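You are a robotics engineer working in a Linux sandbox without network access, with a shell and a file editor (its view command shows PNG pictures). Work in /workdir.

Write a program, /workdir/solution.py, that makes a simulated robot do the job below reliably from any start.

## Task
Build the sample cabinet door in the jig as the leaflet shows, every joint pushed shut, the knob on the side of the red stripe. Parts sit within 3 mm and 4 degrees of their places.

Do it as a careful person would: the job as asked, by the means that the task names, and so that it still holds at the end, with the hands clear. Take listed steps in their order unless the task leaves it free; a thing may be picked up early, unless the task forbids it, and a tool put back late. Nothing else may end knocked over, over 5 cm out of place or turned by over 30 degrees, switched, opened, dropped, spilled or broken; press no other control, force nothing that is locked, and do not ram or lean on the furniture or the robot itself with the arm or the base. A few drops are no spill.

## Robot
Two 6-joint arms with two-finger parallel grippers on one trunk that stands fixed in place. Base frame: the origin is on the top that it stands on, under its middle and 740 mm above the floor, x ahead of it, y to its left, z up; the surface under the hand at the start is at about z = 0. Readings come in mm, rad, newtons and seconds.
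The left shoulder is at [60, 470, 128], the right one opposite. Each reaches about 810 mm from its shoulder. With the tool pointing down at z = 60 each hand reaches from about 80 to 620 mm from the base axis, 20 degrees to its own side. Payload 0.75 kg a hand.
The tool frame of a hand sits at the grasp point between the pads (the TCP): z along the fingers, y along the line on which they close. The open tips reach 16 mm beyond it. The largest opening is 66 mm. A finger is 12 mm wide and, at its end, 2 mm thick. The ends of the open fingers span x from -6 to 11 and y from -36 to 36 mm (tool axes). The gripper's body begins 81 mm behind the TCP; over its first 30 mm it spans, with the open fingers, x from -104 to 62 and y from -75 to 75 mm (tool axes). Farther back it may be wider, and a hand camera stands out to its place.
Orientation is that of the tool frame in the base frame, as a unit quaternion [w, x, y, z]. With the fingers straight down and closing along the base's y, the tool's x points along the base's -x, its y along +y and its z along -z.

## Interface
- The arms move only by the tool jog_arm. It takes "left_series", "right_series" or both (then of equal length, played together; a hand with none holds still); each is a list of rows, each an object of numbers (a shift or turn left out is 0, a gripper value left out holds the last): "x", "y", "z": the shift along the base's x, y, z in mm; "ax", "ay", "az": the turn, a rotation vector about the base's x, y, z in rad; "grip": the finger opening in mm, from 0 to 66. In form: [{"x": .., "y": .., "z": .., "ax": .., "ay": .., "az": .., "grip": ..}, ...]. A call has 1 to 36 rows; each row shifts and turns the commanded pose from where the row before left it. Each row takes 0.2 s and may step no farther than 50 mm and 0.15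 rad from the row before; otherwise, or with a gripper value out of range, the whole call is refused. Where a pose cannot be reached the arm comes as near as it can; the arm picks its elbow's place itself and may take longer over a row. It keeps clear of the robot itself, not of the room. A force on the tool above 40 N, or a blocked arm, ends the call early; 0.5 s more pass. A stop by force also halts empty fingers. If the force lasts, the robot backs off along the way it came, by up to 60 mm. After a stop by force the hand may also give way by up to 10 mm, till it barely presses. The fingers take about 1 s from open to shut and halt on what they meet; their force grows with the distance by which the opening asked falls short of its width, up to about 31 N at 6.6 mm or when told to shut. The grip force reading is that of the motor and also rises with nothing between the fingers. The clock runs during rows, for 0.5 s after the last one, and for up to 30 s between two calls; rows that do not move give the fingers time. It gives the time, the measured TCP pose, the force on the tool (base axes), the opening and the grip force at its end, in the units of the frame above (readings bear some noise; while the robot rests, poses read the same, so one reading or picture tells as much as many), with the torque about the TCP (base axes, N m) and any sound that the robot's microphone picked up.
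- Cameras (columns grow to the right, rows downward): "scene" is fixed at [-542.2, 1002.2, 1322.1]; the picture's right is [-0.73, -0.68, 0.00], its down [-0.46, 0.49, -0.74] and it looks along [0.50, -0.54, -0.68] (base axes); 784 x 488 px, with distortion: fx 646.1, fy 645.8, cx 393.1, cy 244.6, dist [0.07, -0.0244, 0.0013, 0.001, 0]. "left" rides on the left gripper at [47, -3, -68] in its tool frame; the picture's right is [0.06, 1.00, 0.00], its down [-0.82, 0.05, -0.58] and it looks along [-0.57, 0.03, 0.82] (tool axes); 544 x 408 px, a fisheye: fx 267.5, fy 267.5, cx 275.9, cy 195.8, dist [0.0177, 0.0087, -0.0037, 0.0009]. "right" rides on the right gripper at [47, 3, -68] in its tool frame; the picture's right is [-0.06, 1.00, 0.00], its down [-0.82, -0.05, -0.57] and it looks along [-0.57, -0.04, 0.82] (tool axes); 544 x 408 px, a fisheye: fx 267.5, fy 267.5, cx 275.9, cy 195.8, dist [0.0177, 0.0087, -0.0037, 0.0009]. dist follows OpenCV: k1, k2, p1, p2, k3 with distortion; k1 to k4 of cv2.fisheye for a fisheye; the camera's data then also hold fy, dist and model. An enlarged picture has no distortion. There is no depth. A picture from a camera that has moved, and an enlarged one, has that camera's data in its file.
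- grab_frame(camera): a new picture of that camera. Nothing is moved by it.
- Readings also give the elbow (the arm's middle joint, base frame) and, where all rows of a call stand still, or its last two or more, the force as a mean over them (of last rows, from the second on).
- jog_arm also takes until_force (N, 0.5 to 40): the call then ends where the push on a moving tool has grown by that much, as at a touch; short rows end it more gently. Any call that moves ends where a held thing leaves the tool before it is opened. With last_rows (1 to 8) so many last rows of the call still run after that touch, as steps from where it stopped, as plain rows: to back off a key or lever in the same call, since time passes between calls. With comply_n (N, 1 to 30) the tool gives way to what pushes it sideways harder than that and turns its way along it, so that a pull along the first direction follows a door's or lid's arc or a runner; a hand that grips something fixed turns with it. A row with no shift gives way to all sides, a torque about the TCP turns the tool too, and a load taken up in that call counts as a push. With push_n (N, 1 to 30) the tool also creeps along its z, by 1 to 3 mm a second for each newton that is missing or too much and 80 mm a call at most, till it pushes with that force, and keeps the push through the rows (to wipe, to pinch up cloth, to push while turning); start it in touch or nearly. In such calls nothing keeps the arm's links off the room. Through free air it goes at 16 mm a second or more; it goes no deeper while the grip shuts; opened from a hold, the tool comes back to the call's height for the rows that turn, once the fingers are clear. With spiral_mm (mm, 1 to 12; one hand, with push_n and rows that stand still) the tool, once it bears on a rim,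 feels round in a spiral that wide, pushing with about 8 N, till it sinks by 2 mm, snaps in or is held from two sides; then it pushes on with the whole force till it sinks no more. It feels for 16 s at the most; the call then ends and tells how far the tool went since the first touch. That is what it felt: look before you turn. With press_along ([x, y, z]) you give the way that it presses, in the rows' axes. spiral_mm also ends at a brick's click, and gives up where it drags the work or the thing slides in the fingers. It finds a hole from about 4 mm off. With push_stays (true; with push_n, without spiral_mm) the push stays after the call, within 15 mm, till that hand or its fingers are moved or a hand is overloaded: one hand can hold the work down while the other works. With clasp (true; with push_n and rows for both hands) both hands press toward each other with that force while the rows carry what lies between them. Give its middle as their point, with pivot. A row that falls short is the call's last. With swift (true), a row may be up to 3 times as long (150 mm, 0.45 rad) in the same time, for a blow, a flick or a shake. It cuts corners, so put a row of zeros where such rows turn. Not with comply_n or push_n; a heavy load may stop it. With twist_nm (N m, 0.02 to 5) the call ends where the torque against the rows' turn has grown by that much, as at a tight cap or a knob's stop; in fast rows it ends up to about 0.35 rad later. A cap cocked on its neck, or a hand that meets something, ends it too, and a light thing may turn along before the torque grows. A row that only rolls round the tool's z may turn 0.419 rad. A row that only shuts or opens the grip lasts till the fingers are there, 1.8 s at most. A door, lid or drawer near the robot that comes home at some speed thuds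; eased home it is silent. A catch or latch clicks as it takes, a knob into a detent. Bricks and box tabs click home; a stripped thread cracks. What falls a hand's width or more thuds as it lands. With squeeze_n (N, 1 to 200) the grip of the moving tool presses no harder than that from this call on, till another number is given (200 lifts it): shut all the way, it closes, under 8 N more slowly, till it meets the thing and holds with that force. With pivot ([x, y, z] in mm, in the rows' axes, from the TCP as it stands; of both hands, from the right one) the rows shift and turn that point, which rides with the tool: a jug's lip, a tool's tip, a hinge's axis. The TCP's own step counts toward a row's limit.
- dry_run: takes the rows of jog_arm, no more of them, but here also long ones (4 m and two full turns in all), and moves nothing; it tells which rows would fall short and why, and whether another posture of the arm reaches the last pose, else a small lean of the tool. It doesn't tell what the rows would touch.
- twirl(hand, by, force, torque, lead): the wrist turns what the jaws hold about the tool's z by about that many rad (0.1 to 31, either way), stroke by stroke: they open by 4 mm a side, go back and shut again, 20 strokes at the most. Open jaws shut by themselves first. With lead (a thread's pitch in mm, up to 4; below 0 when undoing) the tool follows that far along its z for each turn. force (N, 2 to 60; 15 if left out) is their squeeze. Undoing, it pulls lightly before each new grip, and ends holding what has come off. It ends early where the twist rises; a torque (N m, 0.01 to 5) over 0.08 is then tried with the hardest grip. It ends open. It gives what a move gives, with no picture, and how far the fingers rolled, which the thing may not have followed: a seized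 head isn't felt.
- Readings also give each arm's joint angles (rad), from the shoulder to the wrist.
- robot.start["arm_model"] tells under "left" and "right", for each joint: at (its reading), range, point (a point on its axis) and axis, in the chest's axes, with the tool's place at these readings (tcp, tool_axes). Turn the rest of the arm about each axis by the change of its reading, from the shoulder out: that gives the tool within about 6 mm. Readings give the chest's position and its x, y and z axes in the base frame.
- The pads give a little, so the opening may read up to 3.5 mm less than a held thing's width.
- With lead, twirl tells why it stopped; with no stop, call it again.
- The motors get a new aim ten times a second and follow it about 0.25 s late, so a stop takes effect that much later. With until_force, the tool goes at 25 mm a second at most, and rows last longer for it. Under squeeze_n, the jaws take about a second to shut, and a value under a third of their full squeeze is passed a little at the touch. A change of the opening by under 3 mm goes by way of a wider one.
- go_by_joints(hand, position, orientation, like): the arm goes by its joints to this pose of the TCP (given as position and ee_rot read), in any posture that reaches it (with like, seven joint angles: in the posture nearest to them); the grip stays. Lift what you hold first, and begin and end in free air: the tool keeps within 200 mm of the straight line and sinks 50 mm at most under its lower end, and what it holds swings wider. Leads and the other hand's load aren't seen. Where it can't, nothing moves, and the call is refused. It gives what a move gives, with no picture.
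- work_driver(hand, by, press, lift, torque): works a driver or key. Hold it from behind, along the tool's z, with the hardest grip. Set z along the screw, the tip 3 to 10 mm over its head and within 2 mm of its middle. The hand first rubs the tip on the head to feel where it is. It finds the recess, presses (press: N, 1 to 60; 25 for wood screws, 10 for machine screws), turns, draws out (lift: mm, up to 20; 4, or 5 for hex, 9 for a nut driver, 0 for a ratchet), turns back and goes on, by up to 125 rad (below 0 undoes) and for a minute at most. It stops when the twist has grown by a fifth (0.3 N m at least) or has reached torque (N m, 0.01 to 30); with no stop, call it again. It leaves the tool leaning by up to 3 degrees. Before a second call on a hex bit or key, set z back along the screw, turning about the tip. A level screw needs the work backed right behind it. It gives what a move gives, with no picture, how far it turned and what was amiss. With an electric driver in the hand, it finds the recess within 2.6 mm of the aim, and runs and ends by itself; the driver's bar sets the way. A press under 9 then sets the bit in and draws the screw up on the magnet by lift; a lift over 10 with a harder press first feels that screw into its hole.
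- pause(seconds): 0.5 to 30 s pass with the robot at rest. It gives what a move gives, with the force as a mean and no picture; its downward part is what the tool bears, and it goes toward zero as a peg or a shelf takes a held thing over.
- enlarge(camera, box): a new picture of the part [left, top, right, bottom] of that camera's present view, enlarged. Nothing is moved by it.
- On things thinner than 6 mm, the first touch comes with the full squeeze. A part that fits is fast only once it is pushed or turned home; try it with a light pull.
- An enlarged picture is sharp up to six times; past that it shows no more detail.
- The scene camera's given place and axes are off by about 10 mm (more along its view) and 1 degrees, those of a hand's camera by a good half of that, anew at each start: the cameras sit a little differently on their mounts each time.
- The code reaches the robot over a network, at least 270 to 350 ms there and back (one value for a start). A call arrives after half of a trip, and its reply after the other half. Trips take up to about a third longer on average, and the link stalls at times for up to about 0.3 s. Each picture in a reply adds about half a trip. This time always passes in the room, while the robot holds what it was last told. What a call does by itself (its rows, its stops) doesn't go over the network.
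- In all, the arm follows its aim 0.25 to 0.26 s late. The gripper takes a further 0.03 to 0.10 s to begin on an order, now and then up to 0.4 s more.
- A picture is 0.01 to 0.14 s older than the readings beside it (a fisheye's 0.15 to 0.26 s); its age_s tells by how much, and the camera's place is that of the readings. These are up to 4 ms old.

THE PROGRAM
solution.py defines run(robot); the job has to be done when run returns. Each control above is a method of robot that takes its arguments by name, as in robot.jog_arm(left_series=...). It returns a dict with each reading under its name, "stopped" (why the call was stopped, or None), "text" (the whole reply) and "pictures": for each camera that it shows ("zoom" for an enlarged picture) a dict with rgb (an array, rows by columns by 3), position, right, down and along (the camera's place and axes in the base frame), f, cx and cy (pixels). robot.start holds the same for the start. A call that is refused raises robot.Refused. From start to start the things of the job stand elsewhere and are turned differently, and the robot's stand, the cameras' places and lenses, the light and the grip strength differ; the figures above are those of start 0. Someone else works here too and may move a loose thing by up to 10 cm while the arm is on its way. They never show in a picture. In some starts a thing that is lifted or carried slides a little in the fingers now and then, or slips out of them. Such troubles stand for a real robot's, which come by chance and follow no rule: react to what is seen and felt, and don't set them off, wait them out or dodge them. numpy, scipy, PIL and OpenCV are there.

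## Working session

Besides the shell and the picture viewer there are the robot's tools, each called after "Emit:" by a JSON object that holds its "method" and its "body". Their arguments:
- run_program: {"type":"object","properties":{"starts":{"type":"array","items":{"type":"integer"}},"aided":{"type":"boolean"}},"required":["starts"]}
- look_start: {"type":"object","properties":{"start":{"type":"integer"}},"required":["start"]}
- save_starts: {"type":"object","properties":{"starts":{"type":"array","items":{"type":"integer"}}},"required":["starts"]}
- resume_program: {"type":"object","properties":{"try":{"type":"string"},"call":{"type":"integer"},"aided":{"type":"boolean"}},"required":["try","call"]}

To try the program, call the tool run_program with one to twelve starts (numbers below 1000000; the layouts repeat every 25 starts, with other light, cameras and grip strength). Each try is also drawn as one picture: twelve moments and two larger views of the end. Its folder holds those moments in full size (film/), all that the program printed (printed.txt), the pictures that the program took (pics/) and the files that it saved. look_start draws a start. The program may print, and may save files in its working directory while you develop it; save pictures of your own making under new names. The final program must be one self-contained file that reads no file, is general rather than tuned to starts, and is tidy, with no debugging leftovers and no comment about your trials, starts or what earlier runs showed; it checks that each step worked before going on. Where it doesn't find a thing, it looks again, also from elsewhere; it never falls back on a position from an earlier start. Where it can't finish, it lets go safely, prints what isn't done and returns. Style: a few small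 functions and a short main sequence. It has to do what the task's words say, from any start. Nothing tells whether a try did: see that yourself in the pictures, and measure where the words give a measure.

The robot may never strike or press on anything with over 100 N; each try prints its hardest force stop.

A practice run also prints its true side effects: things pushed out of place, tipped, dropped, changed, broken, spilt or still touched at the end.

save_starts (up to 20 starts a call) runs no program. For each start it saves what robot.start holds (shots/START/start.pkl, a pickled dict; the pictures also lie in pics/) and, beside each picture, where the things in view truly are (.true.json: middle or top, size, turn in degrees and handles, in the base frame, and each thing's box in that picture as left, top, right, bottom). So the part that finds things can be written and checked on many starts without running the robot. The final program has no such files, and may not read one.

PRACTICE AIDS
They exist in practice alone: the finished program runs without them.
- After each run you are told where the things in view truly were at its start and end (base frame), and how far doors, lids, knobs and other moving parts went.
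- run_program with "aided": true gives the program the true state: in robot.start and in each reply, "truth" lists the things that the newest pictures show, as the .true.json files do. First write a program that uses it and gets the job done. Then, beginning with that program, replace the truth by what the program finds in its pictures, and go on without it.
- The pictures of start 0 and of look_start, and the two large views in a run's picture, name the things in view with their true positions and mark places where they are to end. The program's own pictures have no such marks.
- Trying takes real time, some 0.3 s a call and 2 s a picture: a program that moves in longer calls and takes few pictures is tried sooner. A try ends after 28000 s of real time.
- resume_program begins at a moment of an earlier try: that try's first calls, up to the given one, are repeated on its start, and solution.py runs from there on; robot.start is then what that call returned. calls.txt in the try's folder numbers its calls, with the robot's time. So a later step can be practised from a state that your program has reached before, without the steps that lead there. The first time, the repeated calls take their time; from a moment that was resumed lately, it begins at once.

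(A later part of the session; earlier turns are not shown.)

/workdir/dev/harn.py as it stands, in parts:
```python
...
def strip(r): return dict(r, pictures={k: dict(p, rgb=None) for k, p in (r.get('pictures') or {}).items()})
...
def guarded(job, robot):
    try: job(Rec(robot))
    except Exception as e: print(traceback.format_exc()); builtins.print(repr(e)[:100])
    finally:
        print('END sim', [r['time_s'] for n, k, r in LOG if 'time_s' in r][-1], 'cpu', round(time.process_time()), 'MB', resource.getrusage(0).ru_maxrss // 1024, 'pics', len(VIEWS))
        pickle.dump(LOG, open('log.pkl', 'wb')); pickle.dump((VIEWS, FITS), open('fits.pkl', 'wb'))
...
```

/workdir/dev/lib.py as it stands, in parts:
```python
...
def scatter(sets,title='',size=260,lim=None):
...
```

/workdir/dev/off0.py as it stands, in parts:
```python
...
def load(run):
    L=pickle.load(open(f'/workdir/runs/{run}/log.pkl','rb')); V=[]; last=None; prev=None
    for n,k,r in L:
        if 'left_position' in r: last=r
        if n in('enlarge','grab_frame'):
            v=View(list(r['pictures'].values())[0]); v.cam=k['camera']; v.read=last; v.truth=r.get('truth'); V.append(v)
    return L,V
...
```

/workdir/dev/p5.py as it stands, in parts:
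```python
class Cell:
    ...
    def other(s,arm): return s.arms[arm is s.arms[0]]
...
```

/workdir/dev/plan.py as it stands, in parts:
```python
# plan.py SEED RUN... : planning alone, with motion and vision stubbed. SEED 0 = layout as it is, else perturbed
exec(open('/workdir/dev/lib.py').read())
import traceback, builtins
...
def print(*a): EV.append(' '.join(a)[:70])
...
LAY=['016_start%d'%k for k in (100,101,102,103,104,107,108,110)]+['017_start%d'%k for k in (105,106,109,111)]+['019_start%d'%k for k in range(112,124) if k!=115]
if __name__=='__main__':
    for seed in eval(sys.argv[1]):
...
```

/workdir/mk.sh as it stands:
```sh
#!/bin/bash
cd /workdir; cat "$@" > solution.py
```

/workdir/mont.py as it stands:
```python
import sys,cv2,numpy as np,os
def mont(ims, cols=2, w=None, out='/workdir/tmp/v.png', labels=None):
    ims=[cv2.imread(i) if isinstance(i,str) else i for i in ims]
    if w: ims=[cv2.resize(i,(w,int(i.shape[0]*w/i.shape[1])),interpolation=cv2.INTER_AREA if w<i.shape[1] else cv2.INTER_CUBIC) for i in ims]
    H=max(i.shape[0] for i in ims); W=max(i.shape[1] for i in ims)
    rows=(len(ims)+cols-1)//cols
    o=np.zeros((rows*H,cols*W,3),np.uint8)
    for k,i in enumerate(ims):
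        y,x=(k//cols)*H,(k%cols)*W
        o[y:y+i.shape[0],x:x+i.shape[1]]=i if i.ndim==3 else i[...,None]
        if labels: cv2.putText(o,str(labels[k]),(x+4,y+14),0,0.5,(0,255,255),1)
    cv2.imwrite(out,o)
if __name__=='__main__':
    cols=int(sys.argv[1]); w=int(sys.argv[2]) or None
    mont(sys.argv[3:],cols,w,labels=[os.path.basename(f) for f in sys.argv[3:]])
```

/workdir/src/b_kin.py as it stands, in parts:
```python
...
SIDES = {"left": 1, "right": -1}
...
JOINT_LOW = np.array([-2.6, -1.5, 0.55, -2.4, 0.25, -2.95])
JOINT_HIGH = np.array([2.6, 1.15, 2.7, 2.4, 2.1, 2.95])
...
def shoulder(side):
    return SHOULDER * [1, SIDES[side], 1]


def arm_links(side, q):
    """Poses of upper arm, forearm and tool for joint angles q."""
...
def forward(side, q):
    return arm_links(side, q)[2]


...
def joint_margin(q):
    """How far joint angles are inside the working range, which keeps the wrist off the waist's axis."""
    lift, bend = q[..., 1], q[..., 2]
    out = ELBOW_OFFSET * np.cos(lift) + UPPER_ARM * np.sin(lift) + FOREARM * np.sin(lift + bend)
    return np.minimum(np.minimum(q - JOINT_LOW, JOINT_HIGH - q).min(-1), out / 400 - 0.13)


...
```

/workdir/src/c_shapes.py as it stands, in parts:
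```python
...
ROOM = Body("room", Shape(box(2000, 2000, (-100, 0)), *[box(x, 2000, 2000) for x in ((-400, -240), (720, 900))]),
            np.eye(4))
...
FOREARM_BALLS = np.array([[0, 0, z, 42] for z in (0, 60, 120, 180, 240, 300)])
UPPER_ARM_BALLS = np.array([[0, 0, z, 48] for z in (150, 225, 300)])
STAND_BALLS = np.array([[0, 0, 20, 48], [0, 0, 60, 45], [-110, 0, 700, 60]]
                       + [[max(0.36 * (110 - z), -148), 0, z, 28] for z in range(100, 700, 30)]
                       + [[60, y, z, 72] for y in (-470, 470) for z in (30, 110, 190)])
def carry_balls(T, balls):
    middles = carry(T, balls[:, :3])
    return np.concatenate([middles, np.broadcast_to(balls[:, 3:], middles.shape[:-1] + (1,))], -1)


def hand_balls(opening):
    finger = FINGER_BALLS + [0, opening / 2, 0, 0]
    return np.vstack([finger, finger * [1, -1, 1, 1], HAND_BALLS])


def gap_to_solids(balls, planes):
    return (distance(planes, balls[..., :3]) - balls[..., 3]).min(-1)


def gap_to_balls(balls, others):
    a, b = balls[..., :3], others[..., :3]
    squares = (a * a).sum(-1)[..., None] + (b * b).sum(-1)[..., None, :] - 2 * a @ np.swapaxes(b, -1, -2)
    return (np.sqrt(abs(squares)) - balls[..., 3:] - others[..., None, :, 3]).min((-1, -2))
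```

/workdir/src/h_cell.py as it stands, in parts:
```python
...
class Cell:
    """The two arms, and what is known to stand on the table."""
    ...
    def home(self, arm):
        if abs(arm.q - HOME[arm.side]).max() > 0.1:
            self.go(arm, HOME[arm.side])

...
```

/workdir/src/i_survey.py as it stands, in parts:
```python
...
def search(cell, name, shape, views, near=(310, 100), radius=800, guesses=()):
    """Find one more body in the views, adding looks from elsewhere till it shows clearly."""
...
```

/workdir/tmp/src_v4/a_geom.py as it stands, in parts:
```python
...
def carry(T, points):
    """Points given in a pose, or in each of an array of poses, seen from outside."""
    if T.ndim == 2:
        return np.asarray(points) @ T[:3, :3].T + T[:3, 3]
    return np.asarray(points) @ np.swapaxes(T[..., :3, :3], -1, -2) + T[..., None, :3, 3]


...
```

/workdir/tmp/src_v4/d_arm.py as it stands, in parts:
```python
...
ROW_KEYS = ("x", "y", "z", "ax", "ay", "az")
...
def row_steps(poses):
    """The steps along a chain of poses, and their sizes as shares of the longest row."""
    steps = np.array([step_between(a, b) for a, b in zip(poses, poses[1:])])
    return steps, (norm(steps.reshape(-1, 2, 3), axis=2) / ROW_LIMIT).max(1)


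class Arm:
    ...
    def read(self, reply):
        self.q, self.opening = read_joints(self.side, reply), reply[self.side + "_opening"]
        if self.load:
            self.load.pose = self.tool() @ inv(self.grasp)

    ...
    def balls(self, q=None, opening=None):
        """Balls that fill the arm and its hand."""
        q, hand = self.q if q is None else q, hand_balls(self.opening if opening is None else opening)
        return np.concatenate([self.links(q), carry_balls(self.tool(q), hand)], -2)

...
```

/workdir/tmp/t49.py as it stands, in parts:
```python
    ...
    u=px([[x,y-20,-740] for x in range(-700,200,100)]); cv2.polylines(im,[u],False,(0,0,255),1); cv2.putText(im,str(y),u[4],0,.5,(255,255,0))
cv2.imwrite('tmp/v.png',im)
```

View /workdir/runs/020_start128/film.png

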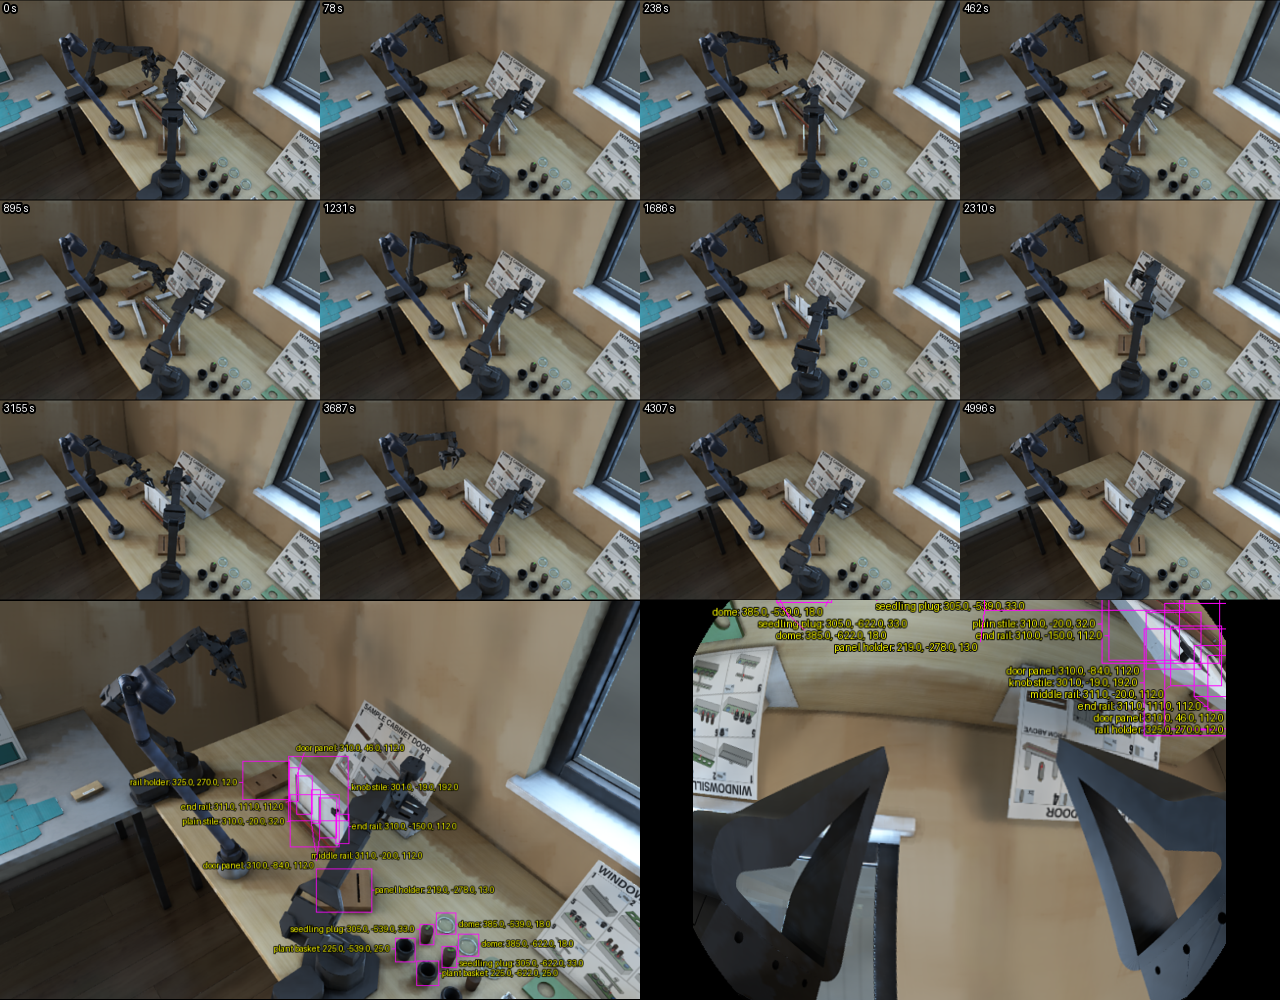

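```bash
cd /workdir; cat > dev/p9.py <<'EOF'
def probe(robot):
    cell=Cell(robot); out=[]
    for arm in cell.arms: cell.home(arm)
    rng=np.random.default_rng(int(robot.start['left_position'][0]*10)%9973)
    for arm in cell.arms:
        Q=rng.uniform(JOINT_LOW+0.05,JOINT_HIGH-0.05,(60000,6)); Q=Q[joint_margin(Q)>0]; keep=[]
        for some in np.array_split(Q,100):
            B=arm.balls(some); g=gap_to_balls(B[:,3:],STAND_BALLS); own=gap_to_balls(B[:,9:],B[:,:2])
            keep+=list(some[(((g>-15)&(g<25))|(own<10))&(gap_to_solids(B,ROOM.planes)>0)&(gap_to_balls(B,arm.other.balls())>80)])
        for goal in keep[:300]:
            path=arm.q+(goal-arm.q)*(1-np.linspace(1,0,35)**1.7)[:,None]
            steps,_=row_steps(forward(arm.side,path))
            try:
                r=robot.dry_run(**{arm.side+'_series':[dict(zip(ROW_KEYS,map(float,s))) for s in steps]}); out.append((arm.side,path,r['text']))
            except robot.Refused as e: out.append((arm.side,path,'REFUSED '+str(e)))
    pickle.dump(out,open('probe.pkl','wb'))
def run(robot): guarded(probe, robot)
EOF
./mk.sh src/*.py dev/harn.py dev/p9.py
```

```text
(no output)
```

Emit:
{"method": "run_program", "body": {"starts": [121,128], "aided": true}}

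```text
start 121: the program ran to its end; ended at 230 s after 602 calls; force stops 0; side effects: none; picture: runs/021_start121/film.png
truly, at the start (base frame, mm): plain stile middle [454.0, 190.0, 20.0], turned -89.0 degrees; knob stile middle [226.0, 185.0, 20.0], turned -88.0 degrees; end rail middle [112.0, 154.0, 10.0], turned 39.0 degrees; end rail middle [491.0, 515.0, 10.0], turned -15.0 degrees; middle rail middle [95.0, 322.0, 10.0], turned 94.0 degrees; door panel middle [221.0, -70.0, 72.0], turned -102.0 degrees; door panel middle [309.0, -89.0, 72.0], turned -102.0 degrees; dome middle [385.0, -455.0, 18.0], turned 180.0 degrees; seedling plug middle [305.0, -455.0, 33.0], turned -90.0 degrees; dome middle [385.0, -372.0, 18.0], turned 180.0 degrees; seedling plug middle [305.0, -372.0, 33.0], turned -40.0 degrees; plant basket middle [225.0, -455.0, 25.0], turned -90.0 degrees; dome middle [385.0, -289.0, 18.0], turned 180.0 degrees; plant basket middle [225.0, -372.0, 25.0], turned -90.0 degrees; seedling plug middle [305.0, -289.0, 33.0], turned 10.0 degrees; plant basket middle [225.0, -289.0, 25.0], turned -90.0 degrees
truly, at the end (base frame, mm): plain stile middle [454.0, 190.0, 20.0], turned -89.0 degrees; knob stile middle [226.0, 185.0, 20.0], turned -88.0 degrees; end rail middle [112.0, 154.0, 10.0], turned 39.0 degrees; end rail middle [491.0, 515.0, 10.0], turned -15.0 degrees; middle rail middle [95.0, 322.0, 10.0], turned 94.0 degrees; door panel middle [221.0, -70.0, 72.0], turned -102.0 degrees; door panel middle [309.0, -89.0, 72.0], turned -102.0 degrees; seedling plug middle [305.0, -372.0, 33.0], turned -40.0 degrees; seedling plug middle [305.0, -455.0, 33.0], turned -90.0 degrees; plant basket middle [225.0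, -372.0, 25.0], turned -90.0 degrees; plant basket middle [225.0, -455.0, 25.0], turned -90.0 degrees; seedling plug middle [305.0, -289.0, 33.0], turned 10.0 degrees; dome middle [385.0, -372.0, 18.0], turned 180.0 degrees; dome middle [385.0, -455.0, 18.0], turned 180.0 degrees; plant basket middle [225.0, -289.0, 25.0], turned -90.0 degrees; rail holder middle [325.0, 520.0, 12.0], turned -90.0 degrees

start 128: the program ran to its end; ended at 237 s after 602 calls; force stops 0; side effects: none; picture: runs/021_start128/film.png
truly, at the start (base frame, mm): plain stile middle [432.0, -149.0, 20.0], turned 78.0 degrees; knob stile middle [181.0, 1.0, 20.0], turned 72.0 degrees; end rail middle [188.0, 188.0, 10.0], turned 65.0 degrees; end rail middle [443.0, 98.0, 10.0], turned 72.0 degrees; middle rail middle [391.0, 200.0, 10.0], turned -86.0 degrees; door panel middle [182.0, -250.0, 72.0], turned -127.0 degrees; door panel middle [254.0, -304.0, 72.0], turned -127.0 degrees; rail holder middle [325.0, 270.0, 12.0], turned -90.0 degrees; panel holder middle [219.0, -278.0, 13.0], turned -127.0 degrees; door leaflet middle [614.0, -20.0, 133.0], turned -90.0 degrees
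truly, at the end (base frame, mm): plain stile middle [432.0, -149.0, 20.0], turned 78.0 degrees; knob stile middle [181.0, 1.0, 20.0], turned 72.0 degrees; end rail middle [188.0, 188.0, 10.0], turned 65.0 degrees; end rail middle [443.0, 98.0, 10.0], turned 72.0 degrees; middle rail middle [391.0, 200.0, 10.0], turned -86.0 degrees; door panel middle [182.0, -250.0, 72.0], turned -127.0 degrees; door panel middle [254.0, -304.0, 72.0], turned -127.0 degrees; seedling plug middle [305.0, -539.0, 33.0], turned 10.0 degrees; plant basket middle [225.0, -539.0, 25.0], turned -90.0 degrees; rail holder middle [325.0, 270.0, 12.0], turned -90.0 degrees; panel holder middle [219.0, -278.0, 13.0], turned -127.0 degrees; dome middle [385.0, -539.0, 18.0], turned 180.0 degrees; seedling plug middle [305.0, -622.0, 33.0], turned -40.0 degrees; plant basket middle [225.0, -622.0, 25.0], turned -90.0 degrees; dome middle [385.0, -622.0, 18.0], turned 180.0 degrees
```

```bash
cd /workdir; python - <<'EOF'
import pickle,re,collections
P=pickle.load(open('runs/021_start121/probe.pkl','rb'))+pickle.load(open('runs/021_start128/probe.pkl','rb'))
for i in (0,1,2,3,4): print(P[i][2][:500]); print('--')
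c=collections.Counter(re.sub(r'[\d.]+','#',m) for p in P for m in re.findall(r'row[s]? [\d\- to]+: ([^;)\n]*)',p[2])[:1]); print(c)
EOF
```

```text
every row is in reach
--
every row is in reach
--
every row is in reach
--
left hand would fall short: row 18, 19, 20, 21, 22, 23, 24, 25, 26, 27, 28, 29, 30, 31 (row 18: the arm would meet the robot's body; short by 6.0 mm and 0.035 rad; no clear posture reaches the last pose from here)
--
every row is in reach
--
Counter({"the arm would meet the robot's body": 263})
```

```bash
cd /workdir; cat > tmp/t50.py <<'EOF'
exec(open('/workdir/dev/lib.py').read())
import re
P=pickle.load(open('runs/021_start121/probe.pkl','rb'))+pickle.load(open('runs/021_start128/probe.pkl','rb'))
HIT=[];OK=[]
for side,path,t in P:
    m=re.search(r'\(row (\d+): ([^;]*)',t)
    if m:
        k=int(m.group(1)); HIT.append((side,path[k],path[k-1])); OK+=[(side,q) for q in path[1:k-1]]
    elif 'every' in t: OK+=[(side,q) for q in path[1:]]
def balls(side,q):
    u,f,T=arm_links(side,q); return np.concatenate([carry_balls(u,UPPER_ARM_BALLS),carry_balls(f,FOREARM_BALLS),carry_balls(T,hand_balls(66))],-2)
def D(a,b): return norm(a[...,:,None,:3]-b[...,None,:,:3],axis=-1)-a[...,:,None,3]-b[...,None,:,3]
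if __name__=='__main__':
    print(len(HIT),len(OK),collections.Counter(re.sub(r'[\d, ]+',' ',p[2])[:60] for p in P) if 0 else '')
    rows=[]
    for side,q,_ in HIT:
        B=balls(side,q); d=D(B[3:],STAND_BALLS); i,j=np.unravel_index(d.argmin(),d.shape); own=D(B[9:],B[:2]).min()
        rows.append((d.min(),own,i+3,j,*B[i+3,:3]*[1,SIDES[side],1],*q))
    rows=np.array(rows); print(np.percentile(rows[:,0],[0,10,50,90,100]))
    np.set_printoptions(precision=1)
    R=rows[np.argsort(-rows[:,0])]
    for r in R[:45]: print(r[:7].round().astype(int),r[7:])
EOF
python tmp/t50.py
```

```text
263 38198 
[-46.9  -25.56  -7.3   30.28  52.17]
[ 52  94  37  23 167 359  66] [0.4 0.4 2.5 1.1 1.9 1.2]
[ 47  88  22  27 171 513  81] [ 1.1  0.2  2.4 -0.5  1.9 -2. ]
[ 47 112  12  24 170 516  84] [ 0.1 -0.   2.4 -0.4  1.6  0.2]
[ 45 129  20  23 154 538  54] [-0.7  0.1  2.4 -0.1  1.5  2.4]
[ 43 105  10  27 167 433  79] [ 0.4  0.1  2.4 -0.5  1.8  1. ]
[ 43 112  37  24 205 483  78] [-0.4  0.3  2.5  1.1  1.7  1.4]
[ 43 131  10  23   7 574  30] [-2.  -0.   2.4 -0.2  1.4  0.2]
[ 43 105   9  26 148 393  24] [-0.8  0.3  2.3  0.2  1.6  2.6]
[ 42 125  29  27 188 472 113] [-0.   0.   2.4  0.1  1.4  1.3]
[ 42 131  21  24 166 513  88] [-0.1  0.2  2.3 -0.1  1.7  0.7]
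[ 42 132  28  27 167 401 118] [-0.7 -0.1  2.4 -0.1  1.4  2.2]
[ 41 100  29  24 -19 374  83] [ 1.8  0.2  2.4  0.6  1.8 -0.4]
[ 41 125  28  24 141 372 112] [ 1.2  0.1  2.4 -0.4  1.6  2.5]
[ 41 110  10  27 107 372  72] [-0.7  0.1  2.4 -0.4  1.7  0.7]
[ 41  97  11  26  64 580  67] [0.9 0.4 2.4 0.4 1.9 2.2]
[ 40 113  21  24   0 376  86] [ 2.   0.2  2.3  0.3  1.8 -0.1]
[ 40 136  21  23 167 444  60] [0.1 0.1 2.3 0.2 1.5 0.4]
[ 39 100  10  24  29 576  85] [-1.2  0.3  2.3 -0.5  1.9  0.6]
[ 38 118  35  25 159 385 175] [ 0.6 -0.2  2.4  0.   1.5  0.2]
[ 37 130  28  24 168 411 121] [ 0.5 -0.1  2.4 -0.2  1.4  2.2]
[ 37 113  21  23  60 576  63] [-2.   0.2  2.3  0.3  1.8 -0.9]
[ 35 123  18  24  43 589 127] [-1.4 -0.   2.4 -0.4  1.6 -0.6]
[ 35 132  29  24 118 576  98] [-1.3 -0.   2.5  0.4  1.5  0.3]
[ 35 109  21  24 157 425  90] [ 0.4  0.2  2.3  0.2  1.9 -0.6]
[ 32 118  10  27 145 533 108] [ 0.2  0.2  2.3  0.1  1.8 -0.6]
[ 31 127  10  23  94 374  57] [ 1.4 -0.1  2.4 -0.2  1.4 -0.2]
[ 30 109  17  27 129 564 101] [ 0.6  0.2  2.4  0.5  1.6 -2.7]
[ 30 127  28  27 175 484 119] [-0.1 -0.2  2.5  0.   1.3  2.2]
[ 30 106  21  24 160 497 117] [ 0.2  0.   2.3 -0.1  1.8  0.4]
[ 30 114  37  27 140 363  87] [-1.1  0.3  2.5  0.9  1.6  1.6]
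[ 30 119  21  26  76 368  40] [-1.6  0.2  2.4  0.2  1.6 -0.5]
[ 29 110  35  25 177 507 188] [-0.2 -0.2  2.4 -0.3  1.6  0.6]
[ 29 107  21  27 150 521 105] [ 0.8  0.3  2.3 -0.1  1.8  1. ]
[ 29 103  37  28 193 462 166] [ 0.2 -0.1  2.5  0.3  1.6  2.1]
[ 29  91  23  27  39 571  95] [ 1.1  0.2  2.4  0.5  1.9 -0.6]
[ 28  90  10  27 104 561 126] [ 0.8  0.3  2.3  0.1  1.9 -1.3]
[ 28 108  20  27  92 563  81] [ 1.7  0.3  2.3 -0.3  1.7  2.3]
[ 28 125  19  27 153 543 140] [ 0.4 -0.3  2.5  0.2  1.2 -1.6]
[ 28  78  10  28   5 548 153] [ 1.8  0.2  2.3  0.2  2.  -1.6]
[ 27 107  37  28 -11 580 164] [ 2.3 -0.1  2.5  0.1  1.2  2.7]
[ 27 125  19  27 171 518 121] [-0.1 -0.2  2.6  0.5  1.2 -1.8]
[ 27 110  35  28 120 572 166] [ 1.2 -0.2  2.5 -0.5  1.6  0.8]
[ 27  66  11  27 121 391 137] [-0.2  0.4  2.4 -0.4  1.9 -1.4]
[ 27 109  30  28 -51 423 185] [-2.2 -0.3  2.5 -0.5  1.5  1.8]
[ 27 140  35  24 -13 376 118] [ 2.5 -0.2  2.6 -0.2  1.  -0. ]
```

```bash
cd /workdir; cat > tmp/t51.py <<'EOF'
exec(open('/workdir/tmp/t50.py').read().split("if __name__")[0])
def wf(side,q):
    q=np.array(q); q[...,0]=0; B=balls(side,q); B[...,:3]-=shoulder(side)*[1,1,0]; return B
H=[];O=[]
for side in SIDES:
    h=np.array([q for s,q,_ in HIT if s==side]); o=np.array([q for s,q in OK if s==side])
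    for q,out in ((h,H),(o,O)):
        B=balls(side,q); near=np.concatenate([D(b[:,3:],STAND_BALLS[:-6]).min((1,2)) for b in np.array_split(B,50) if len(b)])
        out.append((q,B,wf(side,q),near))
(qh,Bh,Wh,nh),(qo,Bo,Wo,no)=[[np.concatenate(x) for x in zip(*S)] for S in (H,O)]
print('post: hits',np.sort(nh)[:80].round(),'ok min',np.percentile(no,[0,.1,1]))
Wh2=Wh[nh>40]; qh2=qh[nh>40]; print(len(Wh2))
for R in (72,): 
  for name,sl in (('fingers',slice(9,31)),('hand',slice(31,40)),('fore',slice(3,9))):
    f=lambda W:(np.hypot(W[:,sl,0],W[:,sl,1])-W[:,sl,3]+1000*(W[:,sl,2]-W[:,sl,3]>260)).min(1)
    print(name,np.percentile(f(Wh2),[0,10,50,90,100]).round(),np.percentile(f(Wo),[0,.1,1,5]).round())
im=np.full((800,1500,3),255,np.uint8)
for k,(sl) in enumerate((slice(9,31),slice(31,40))):
  for W,c in ((Wo,(0,170,0)),(Wh2,(0,0,255))):
    r=np.hypot(W[:,sl,0],W[:,sl,1])-W[:,sl,3]; j=r.argmin(1); b=W[np.arange(len(W)),sl.start+j]; rr=r.min(1)
    for x,z in zip(rr,b[:,2]):
        if x<300: cv2.circle(im,(int(k*750+50+x*2),int(780-z*2)),1 if c[1] else 3,c,-1)
  for x in range(0,300,50): cv2.putText(im,str(x),(k*750+50+x*2,795),0,.5,(0,0,0)); cv2.putText(im,str(x),(k*750,780-2*x),0,.5,(0,0,0))
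cv2.imwrite('tmp/v.png',im)
pickle.dump((qh,Bh,Wh,nh,qo,Bo,Wo,no),open('tmp/probe.pkl','wb'))
EOF
python tmp/t51.py
```

```text
post: hits [-47. -46. -45. -45. -41. -39. -36. -35. -35. -34. -34. -34. -33. -32. -31. -29. -29. -29. -29. -28. -27. -27. -27. -27. -26. -26. -26. -25. -25. -25. -24. -24. -23. -23. -23. -23. -23. -23. -22.
 -22. -22. -22. -22. -21. -20. -20. -20. -20. -19. -19. -19. -19. -18. -18. -18. -18. -18. -18. -18. -18. -18. -17. -16. -16. -16. -15. -15. -15. -14. -14. -14. -14. -14. -14. -14. -14. -13. -13.
 -13. -13.] ok min [-15.48 -11.62  -1.26]
84
fingers [ 66.  80. 101. 116. 167.] [13. 29. 55. 79.]
hand [ 62.  82. 117. 152. 173.] [-20.   4.  45.  72.]
fore [ 91. 115. 153. 173. 191.] [ 53.  73. 103. 163.]
```

View /workdir/tmp/v.png

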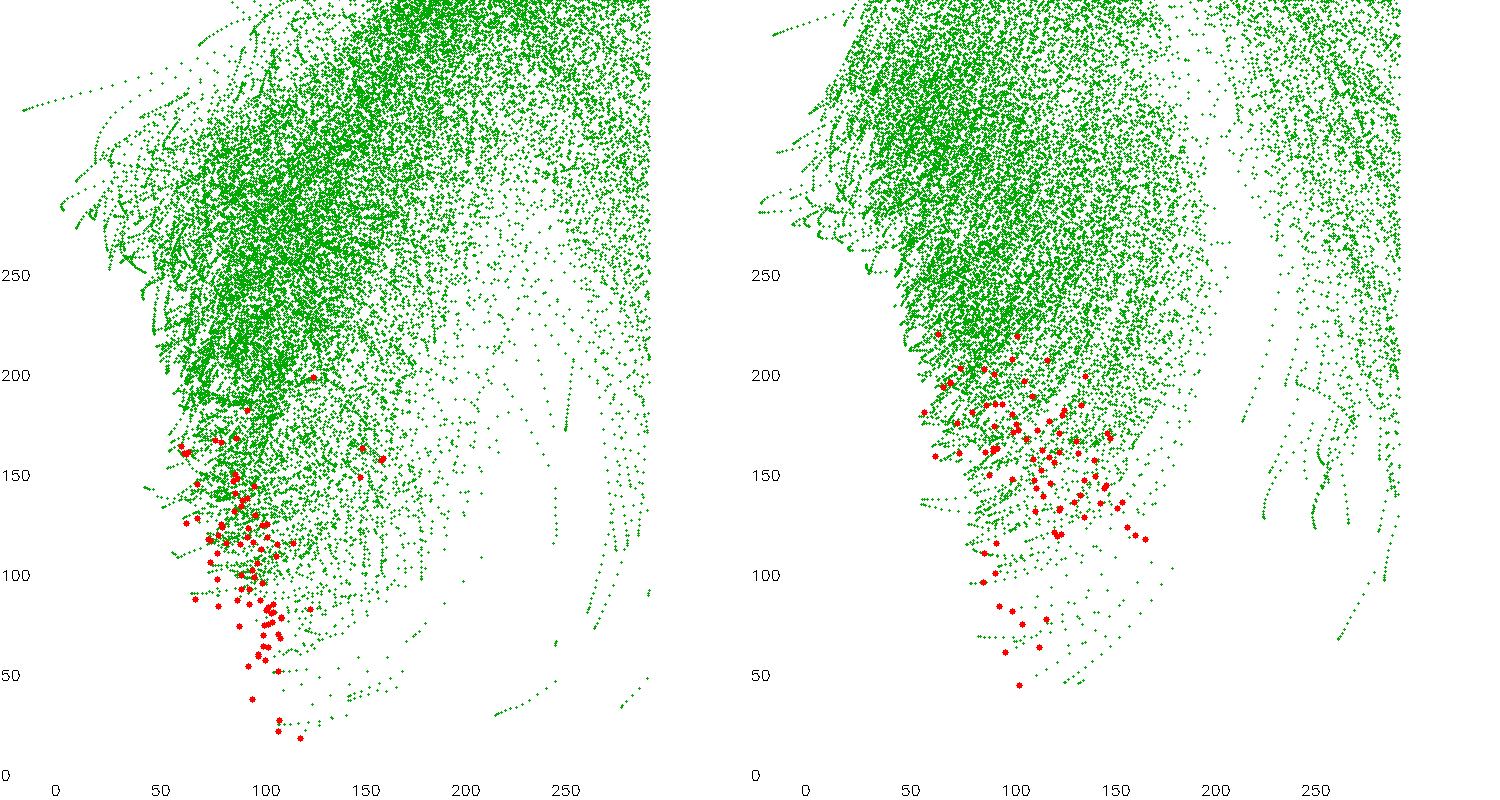

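```bash
cd /workdir; cat > tmp/t52.py <<'EOF'
exec(open('/workdir/dev/lib.py').read())
qh,Bh,Wh,nh,qo,Bo,Wo,no=pickle.load(open('tmp/probe.pkl','rb'))
qh=qh[nh>10]; qo=qo[qo[:,2]>2.0]
def pt(q,p):
    q=q.copy(); q[:,0]=0; P=carry(forward('left',q),np.array([p]))[:,0]-[60,470,0]; return np.hypot(P[:,0],P[:,1]),P[:,2],P
ims=[]
for p in ([0,0,16],[0,0,0],[0,0,-50],[0,0,-100],[0,0,-200]):
    ims.append(scatter([pt(qo,p)[:2],pt(qh,p)[:2]],str(p),400,[(0,300),(0,400)]))
ims.append(scatter([(qo[:,2],qo[:,4]),(qh[:,2],qh[:,4])],'elbow, pitch',400))
ims.append(scatter([(qo[:,2],qo[:,1]),(qh[:,2],qh[:,1])],'elbow, lift',400))
ims.append(scatter([(qo[:,2],qo[:,3]),(qh[:,2],qh[:,3])],'elbow, roll',400))
cv2.imwrite('tmp/v.png',np.vstack([np.hstack(ims[:4]),np.hstack(ims[4:])]))
EOF
python tmp/t52.py
```

```text
(no output)
```

View /workdir/tmp/v.png

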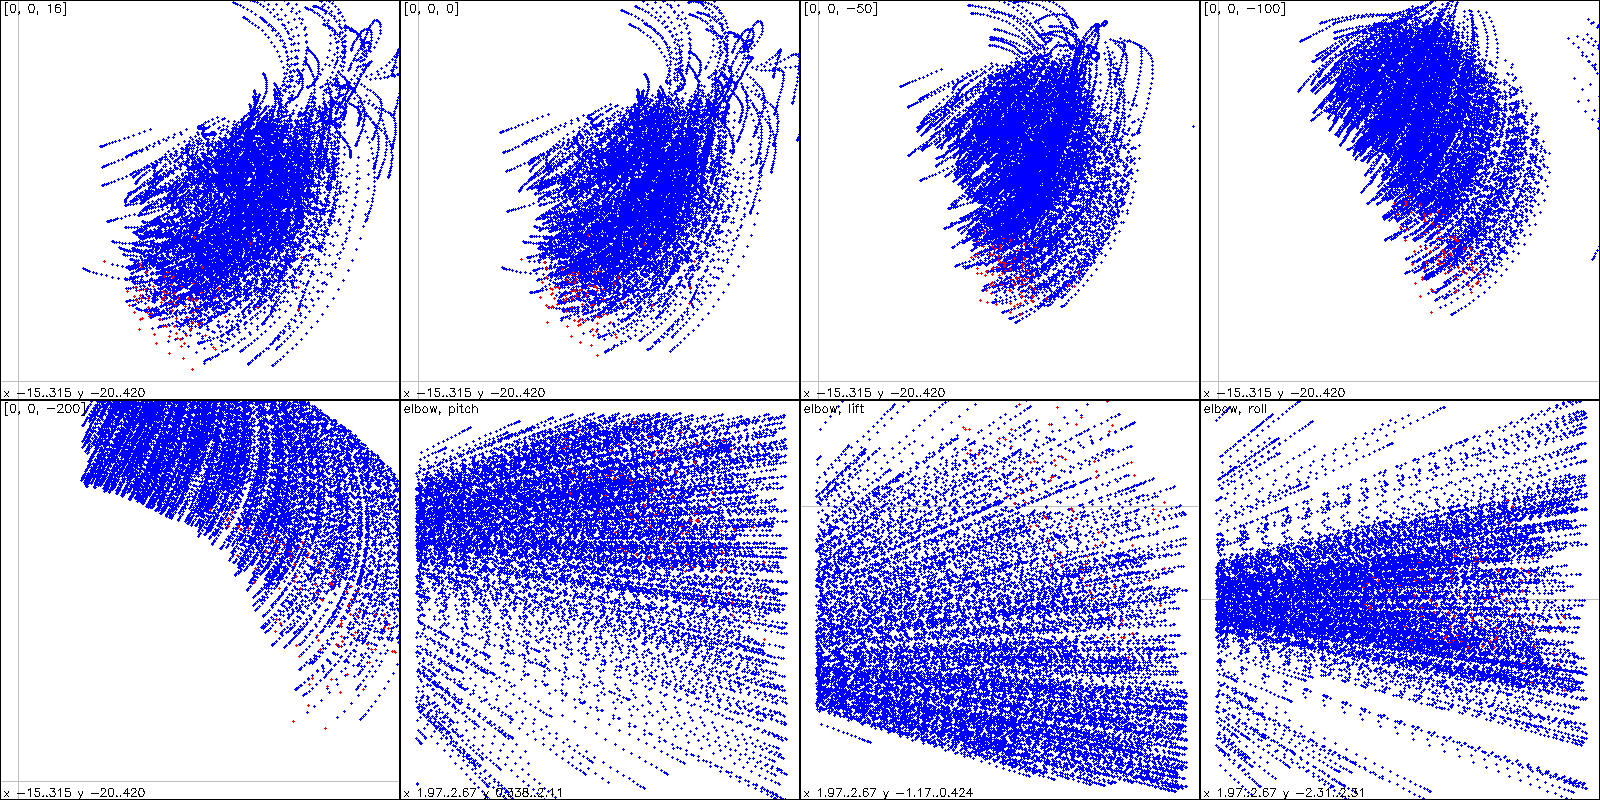

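```bash
cd /workdir; cat > tmp/t53.py <<'EOF'
exec(open('/workdir/dev/lib.py').read())
qh,Bh,Wh,nh,qo,Bo,Wo,no=pickle.load(open('tmp/probe.pkl','rb'))
print(np.sort(nh)[150:190].round())
Wh=Wh[nh>0]; Bh=Bh[nh>0]; k=qo[:,2]>2.0; Wo=Wo[k]; Bo=Bo[k]
res=[]
for z in range(-60,130,15):
    f=lambda W:(norm(W[:,3:,:3]-[0,0,z],axis=2)-W[:,3:,3]).min(1)
    h,o=f(Wh),f(Wo); print(z,np.percentile(h,[0,10,50,90,95,100]).round(),[(o<t).sum() for t in np.percentile(h,[50,90,95,100])])
z=30; f=lambda W:(norm(W[:,3:,:3]-[0,0,z],axis=2)-W[:,3:,3]); d=f(Wh)
for i in np.argsort(-d.min(1))[:14]: print(d[i].min().round(),d[i].argmin()+3,Bh[i,d[i].argmin()+3].round(),Bh[i,[31,34,35,37],:3].round().tolist(),qh[nh>0][i],nh[nh>0][i].round())
EOF
python tmp/t53.py
```

```text
[ -5.  -5.  -5.  -5.  -4.  -4.  -4.  -4.  -4.  -3.  -3.  -3.  -2.  -1.  -0.   0.   1.   1.   2.   2.   3.   3.   3.   4.   4.   5.   5.   6.   6. 123. 130. 134. 134. 135. 146. 151. 160. 162. 177.
 178.]
-60 [142. 154. 174. 442. 450. 452.] [np.int64(168), np.int64(16715), np.int64(16727), np.int64(16727)]
-45 [132. 144. 162. 428. 435. 437.] [np.int64(156), np.int64(16716), np.int64(16727), np.int64(16727)]
-30 [123. 135. 151. 413. 420. 422.] [np.int64(142), np.int64(16720), np.int64(16727), np.int64(16727)]
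-15 [115. 127. 142. 399. 405. 407.] [np.int64(145), np.int64(16727), np.int64(16727), np.int64(16727)]
0 [109. 120. 134. 384. 390. 392.] [np.int64(173), np.int64(16727), np.int64(16727), np.int64(16727)]
15 [104. 114. 126. 370. 376. 377.] [np.int64(198), np.int64(16727), np.int64(16727), np.int64(16727)]
30 [ 94. 109. 119. 356. 361. 362.] [np.int64(246), np.int64(16727), np.int64(16727), np.int64(16727)]
45 [ 85. 104. 115. 341. 346. 347.] [np.int64(369), np.int64(16727), np.int64(16727), np.int64(16727)]
60 [ 79.  98. 111. 327. 331. 332.] [np.int64(498), np.int64(16727), np.int64(16727), np.int64(16727)]
75 [ 74.  92. 109. 313. 316. 317.] [np.int64(704), np.int64(16727), np.int64(16727), np.int64(16727)]
90 [ 73.  89. 108. 299. 301. 302.] [np.int64(1050), np.int64(16727), np.int64(16727), np.int64(16727)]
105 [ 72.  84. 106. 285. 287. 287.] [np.int64(1333), np.int64(16727), np.int64(16727), np.int64(16727)]
120 [ 69.  80. 104. 271. 272. 272.] [np.int64(1684), np.int64(16727), np.int64(16727), np.int64(16727)]
362.0 3 [  59. -455.  433.   42.] [[-25.0, -94.0, 579.0], [2.0, -139.0, 676.0], [-63.0, -128.0, 637.0], [55.0, -88.0, 622.0]] [ 1.67 -0.15  1.21  1.65  0.38  0.14] 2.0
362.0 3 [ 59. 449. 433.  42.] [[-65.0, 166.0, 581.0], [-1.0, 77.0, 593.0], [-67.0, 93.0, 557.0], [3.0, 155.0, 640.0]] [-1.64 -0.13  1.37 -2.09  0.88  1.76] 6.0
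362.0 3 [ 59. 449. 433.  42.] [[-2.0, 86.0, 603.0], [-56.0, 178.0, 631.0], [-22.0, 121.0, 669.0], [-52.0, 139.0, 548.0]] [-1.61 -0.13  1.18 -1.58  0.83 -2.23] 3.0
362.0 3 [  61. -440.  432.   42.] [[-20.0, -122.0, 605.0], [39.0, -129.0, 697.0], [-33.0, -147.0, 676.0], [60.0, -82.0, 622.0]] [ 1.55 -0.1   1.04  1.45  0.63  0.87] 4.0
361.0 3 [  49. -440.  432.   42.] [[-78.0, -193.0, 732.0], [-28.0, -152.0, 643.0], [-20.0, -144.0, 719.0], [-107.0, -197.0, 645.0]] [ 1.92 -0.09  0.77  0.09  0.69 -2.22] 6.0
361.0 3 [ 24. 425. 428.  42.] [[-69.0, 125.0, 542.0], [-142.0, 121.0, 624.0], [-66.0, 132.0, 618.0], [-155.0, 95.0, 538.0]] [-2.24 -0.01  1.15  1.69  1.03  0.98] 5.0
359.0 3 [ 27. 400. 424.  42.] [[-80.0, 86.0, 644.0], [-75.0, 120.0, 540.0], [-129.0, 90.0, 585.0], [-5.0, 105.0, 597.0]] [-2.02  0.06  0.78  0.37  1.11 -1.84] 1.0
358.0 4 [ 52. 328. 404.  42.] [[-60.0, 98.0, 390.0], [-54.0, 154.0, 296.0], [-61.0, 172.0, 370.0], [-68.0, 65.0, 306.0]] [-1.62  0.09  1.79 -1.6   1.81 -0.24] 3.0
357.0 3 [ 45. 362. 414.  42.] [[-78.0, 70.0, 562.0], [-85.0, 145.0, 482.0], [-72.0, 146.0, 558.0], [-110.0, 58.0, 478.0]] [-1.71  0.17  1.18 -2.03  1.7  -0.97] 1.0
356.0 3 [ 58. 354. 411.  42.] [[-53.0, 72.0, 598.0], [20.0, -10.0, 597.0], [-43.0, 8.0, 557.0], [9.0, 53.0, 662.0]] [-1.59  0.19  0.84 -1.52  0.76  1.14] 4.0
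356.0 3 [  75. -348.  408.   42.] [[-8.0, -131.0, 581.0], [25.0, -41.0, 635.0], [-4.0, -109.0, 655.0], [11.0, -49.0, 546.0]] [1.45 0.22 0.73 1.73 1.36 1.64] 0.0
350.0 3 [ 51. 304. 385.  42.] [[-55.0, 6.0, 591.0], [37.0, -53.0, 597.0], [-32.0, -63.0, 566.0], [17.0, 22.0, 645.0]] [-1.62  0.38  0.68 -2.03  0.48  1.78] 5.0
337.0 3 [113. 250. 334.  42.] [[79.0, 82.0, 150.0], [105.0, 16.0, 66.0], [107.0, 92.0, 80.0], [56.0, -6.0, 140.0]] [-1.34  0.64  1.55 -0.73  1.71  1.33] 2.0
331.0 4 [ 172. -225.  288.   42.] [[147.0, -13.0, 143.0], [149.0, -61.0, 44.0], [152.0, 11.0, 70.0], [127.0, -100.0, 124.0]] [1.14 0.65 1.74 1.4  1.45 2.75] 3.0
```

```bash
cd /workdir; sed -i 's/nh>0/nh>50/g' tmp/t53.py; python tmp/t53.py | sed 's/np.int64//g' | cut -c1-200
```

```text
[ -5.  -5.  -5.  -5.  -4.  -4.  -4.  -4.  -4.  -3.  -3.  -3.  -2.  -1.  -0.   0.   1.   1.   2.   2.   3.   3.   3.   4.   4.   5.   5.   6.   6. 123. 130. 134. 134. 135. 146. 151. 160. 162. 177.
 178.]
-60 [142. 153. 170. 183. 195. 219.] [(118), (386), (803), (1953)]
-45 [132. 142. 159. 171. 183. 208.] [(116), (373), (775), (1960)]
-30 [123. 134. 150. 160. 171. 196.] [(120), (353), (731), (1984)]
-15 [115. 127. 140. 150. 160. 186.] [(119), (355), (687), (2015)]
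0 [109. 119. 132. 142. 149. 176.] [(140), (386), (661), (2068)]
15 [104. 113. 124. 134. 139. 166.] [(169), (462), (640), (2114)]
30 [ 94. 107. 117. 128. 132. 158.] [(185), (542), (674), (2206)]
45 [ 85. 102. 112. 121. 130. 150.] [(284), (590), (998), (2304)]
60 [ 79.  97. 110. 118. 123. 143.] [(433), (768), (1055), (2435)]
75 [ 74.  92. 107. 116. 123. 135.] [(595), (1148), (1570), (2524)]
90 [ 73.  85. 105. 116. 121. 127.] [(882), (1615), (2060), (2547)]
105 [ 72.  84. 101. 118. 121. 130.] [(1012), (2382), (2671), (3664)]
120 [ 69.  80. 102. 118. 122. 136.] [(1484), (3240), (3717), (5648)]
158.0 21 [-74. 452. 116.   2.] [[-48.0, 395.0, 210.0], [-118.0, 324.0, 162.0], [-48.0, 352.0, 146.0], [-136.0, 381.0, 231.0]] [-2.19 -0.29  2.47 -0.54  1.52  1.77] 223.0
144.0 22 [ -59. -528.   94.    4.] [[-38.0, -608.0, 161.0], [-99.0, -544.0, 226.0], [-111.0, -588.0, 164.0], [-8.0, -548.0, 223.0]] [-2.17 -0.34  2.48 -0.48  1.58 -2.67] 403.0
142.0 12 [-63. 502. 103.   4.] [[-114.0, 589.0, 198.0], [-39.0, 509.0, 206.0], [-44.0, 576.0, 169.0], [-126.0, 505.0, 232.0]] [ 2.43 -0.6   2.55  0.31  1.25 -1.56] 391.0
139.0 17 [-44. 407. 124.  14.] [[-92.0, 307.0, 177.0], [-38.0, 402.0, 187.0], [-111.0, 381.0, 175.0], [-2.0, 319.0, 175.0]] [-2.25 -0.5   2.56 -0.27  1.15 -1.62] 258.0
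132.0 20 [-58. 532.  35.   2.] [[-94.0, 552.0, 141.0], [-47.0, 649.0, 116.0], [-109.0, 611.0, 93.0], [-11.0, 580.0, 164.0]] [ 2.33 -0.14  2.5   0.06  1.22  2.7 ] 437.0
131.0 20 [ -41. -427.  105.    2.] [[-30.0, -365.0, 199.0], [-130.0, -333.0, 166.0], [-99.0, -398.0, 194.0], [-51.0, -289.0, 152.0]] [ 2.25 -0.24  2.41  0.33  1.55  0.97] 219.0
129.0 37 [ 113. -612.   89.   34.] [[38.0, -661.0, 108.0], [96.0, -599.0, 178.0], [28.0, -634.0, 179.0], [113.0, -612.0, 89.0]] [-1.27  0.14  2.49 -0.44  1.92 -0.91] 489.0
128.0 9 [  11. -575.   90.    2.] [[13.0, -708.0, 143.0], [81.0, -624.0, 164.0], [8.0, -640.0, 178.0], [95.0, -693.0, 106.0]] [-1.42 -0.05  2.4  -0.43  1.58 -0.64] 473.0
128.0 11 [ -43. -511.  101.    4.] [[-107.0, -596.0, 190.0], [-13.0, -540.0, 198.0], [-88.0, -523.0, 196.0], [-23.0, -628.0, 175.0]] [-2.23 -0.52  2.54 -0.35  1.36 -1.1 ] 379.0
128.0 30 [ -61. -514.  107.   22.] [[-57.0, -552.0, 116.0], [-78.0, -544.0, 223.0], [-119.0, -536.0, 159.0], [4.0, -548.0, 184.0]] [-2.15 -0.04  2.6  -0.75  1.92 -2.14] 404.0
126.0 10 [ 166. -521.   81.    2.] [[263.0, -546.0, 183.0], [240.0, -452.0, 131.0], [203.0, -498.0, 179.0], [311.0, -508.0, 116.0]] [ 0.08 -0.04  2.4  -0.44  1.64  0.24] 441.0
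126.0 21 [ 166. -513.   88.    2.] [[258.0, -531.0, 151.0], [295.0, -453.0, 84.0], [242.0, -457.0, 139.0], [312.0, -542.0, 78.0]] [-0.07  0.22  2.27 -0.08  1.7   0.73] 450.0
125.0 37 [ 43. 627.  54.  34.] [[24.0, 613.0, 142.0], [-45.0, 645.0, 62.0], [-53.0, 620.0, 134.0], [43.0, 627.0, 54.0]] [1.72 0.33 2.46 0.49 1.79 0.98] 471.0
125.0 12 [ -40. -389.   21.    4.] [[-33.0, -302.0, 129.0], [-87.0, -397.0, 115.0], [-13.0, -376.0, 118.0], [-121.0, -313.0, 112.0]] [ 2.45 -0.24  2.61 -0.19  1.05 -0.03] 235.0
```

```bash
cd /workdir; cat tmp/t41.py | head -30; cat dev/slides.py | head -30; grep -h "fit pick\|fit find_in_hand" runs/020*/out.txt | awk '{print}' | python3 -c "
import sys,re
for l in sys.stdin:
    v=[float(x) for x in re.findall(r'-?\d+\.?\d*',l)]
    if max(map(abs,v[3:6]))>3.5 or max(map(abs,v[6:9]))>3: print(l.strip())
"
```

```text
import re,glob,pickle,sys,numpy as np
for d in sorted(x for a in sys.argv[1:] for x in glob.glob('/workdir/runs/'+a)):
    L=pickle.load(open(d+'/log.pkl','rb')); lines=[re.sub(r'\s+',' ',l) for l in open(d+'/out.txt') if '  reach' not in l]
    out=[]
    for i,l in enumerate(lines):
        w=l.split()
        if len(w)>2 and w[1]=='grip':
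            c=int(w[0][1:-1]); side=w[2]; r=L[c][2]; z=r[side+'_position'][2]
            if z>200: continue
            name=re.search(r'sight (\D+) ',lines[i-1]).group(1)
            v=[float(x) for x in re.findall(r'-?\d+\.?\d*',l)]
            slip='slipped' in ' '.join(lines[i+1:i+3])
            out.append('%d %s %s w%s z%.1f F%.0f->%s%s'%(c,side[0],name[:3],w[3],v[5],r[side+'_finger_force'],L[c+1][2].get(side+'_opening'),' SLIP' if slip else ''))
    print(d[-12:],' | '.join(o for o in out if 'w40' in o or 'SLIP' in o))
# slides.py RUN... : jumps of the held part's true centre in the tool frame
exec(open('/workdir/dev/lib.py').read())
for run in sys.argv[1:]:
    L=pickle.load(open(rundir(run)+'/log.pkl','rb')); cell=restore(run,cks(run)[0])[0]; last={}; n=0
    for i,(name,k,r) in enumerate(L):
        if name!='jog_arm': continue
        for a in cell.arms:
            op=r[a.side+'_opening']; ff=r[a.side+'_finger_force']
            if not (3<op<45 and ff>8):
                o=last.pop(a.side,None)
                if o is not None and op<3: print(run[-3:],i,a.side,o[0],'LOST; gripped at',o[3])
                continue
            T=a.tool(read_joints(a.side,r))@shift(*CONTACT)
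            c=[(norm(T[:3,3]-t['centre']),t) for t in r.get('truth') or [] if ('panel' in t['name'])==(op<8) and 'holder' not in t['name'] and any(w in t['name'] for w in ('rail','stile','panel'))]
            o=last.get(a.side)
            if o: c=[(norm(carry(T,o[1])-t['centre']),t) for d,t in c if t['name']==o[0]]
            if not c: continue
            d,t=min(c,key=lambda x:x[0])
            if d>90: continue
            p=carry(inv(T),np.array(t['centre'],float)); n+=o is None
            if o and norm((p-o[1])[[0,2]])>14: print(run[-3:],o[2],'->',i,a.side,t['name'],'jump',(p-o[1]).round(),'world',(T[:3,:3]@(p-o[1])).round(),'gripped at',o[3],'rows',len(k.get(a.side+'_series',[])),'z',T[2,3].round())
            last[a.side]=t['name'],p,i,o[3] if o else i
    print(run,'grips',n)
[436]     fit find_in_hand middle rail 0.68 0.6 [ 0.1  1.8  3.9 -0.2  0.1  0. ]
[307]     fit find_in_hand middle rail 0.69 0.66 [ 0.2  4.  -1.  -0.4  0.   0.6]
[790]     fit find_in_hand panel 0.74 0.72 [ 0.1 -0.1 -3.8 -0.5  0.5  0.1]
[779]     fit find_in_hand knob stile 0.43 0.37 [ 2.3 -0.2 -4.4 -0.1 -4.3  0.2]
[779]     fit find_in_hand knob stile 0.53 0.49 [ 2.3 -0.7 -4.5 -0.1 -4.3  0.1]
[779]     fit find_in_hand knob stile 0.7 0.7 [ 2.3 -0.2 -4.5  0.  -4.3  0.1]
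[355]     fit find_in_hand end rail 0.63 0.62 [ 0.2 -0.9 -3.6  0.5  0.5  0.4]
[716]     fit find_in_hand panel 0.65 0.63 [-1.5 -0.1 -5.4  0.2 -0.  -0.7]
[721]     fit find_in_hand panel 0.59 0.48 [ 0.2  0.2 -4.4 -0.2  1.4  0.2]
```

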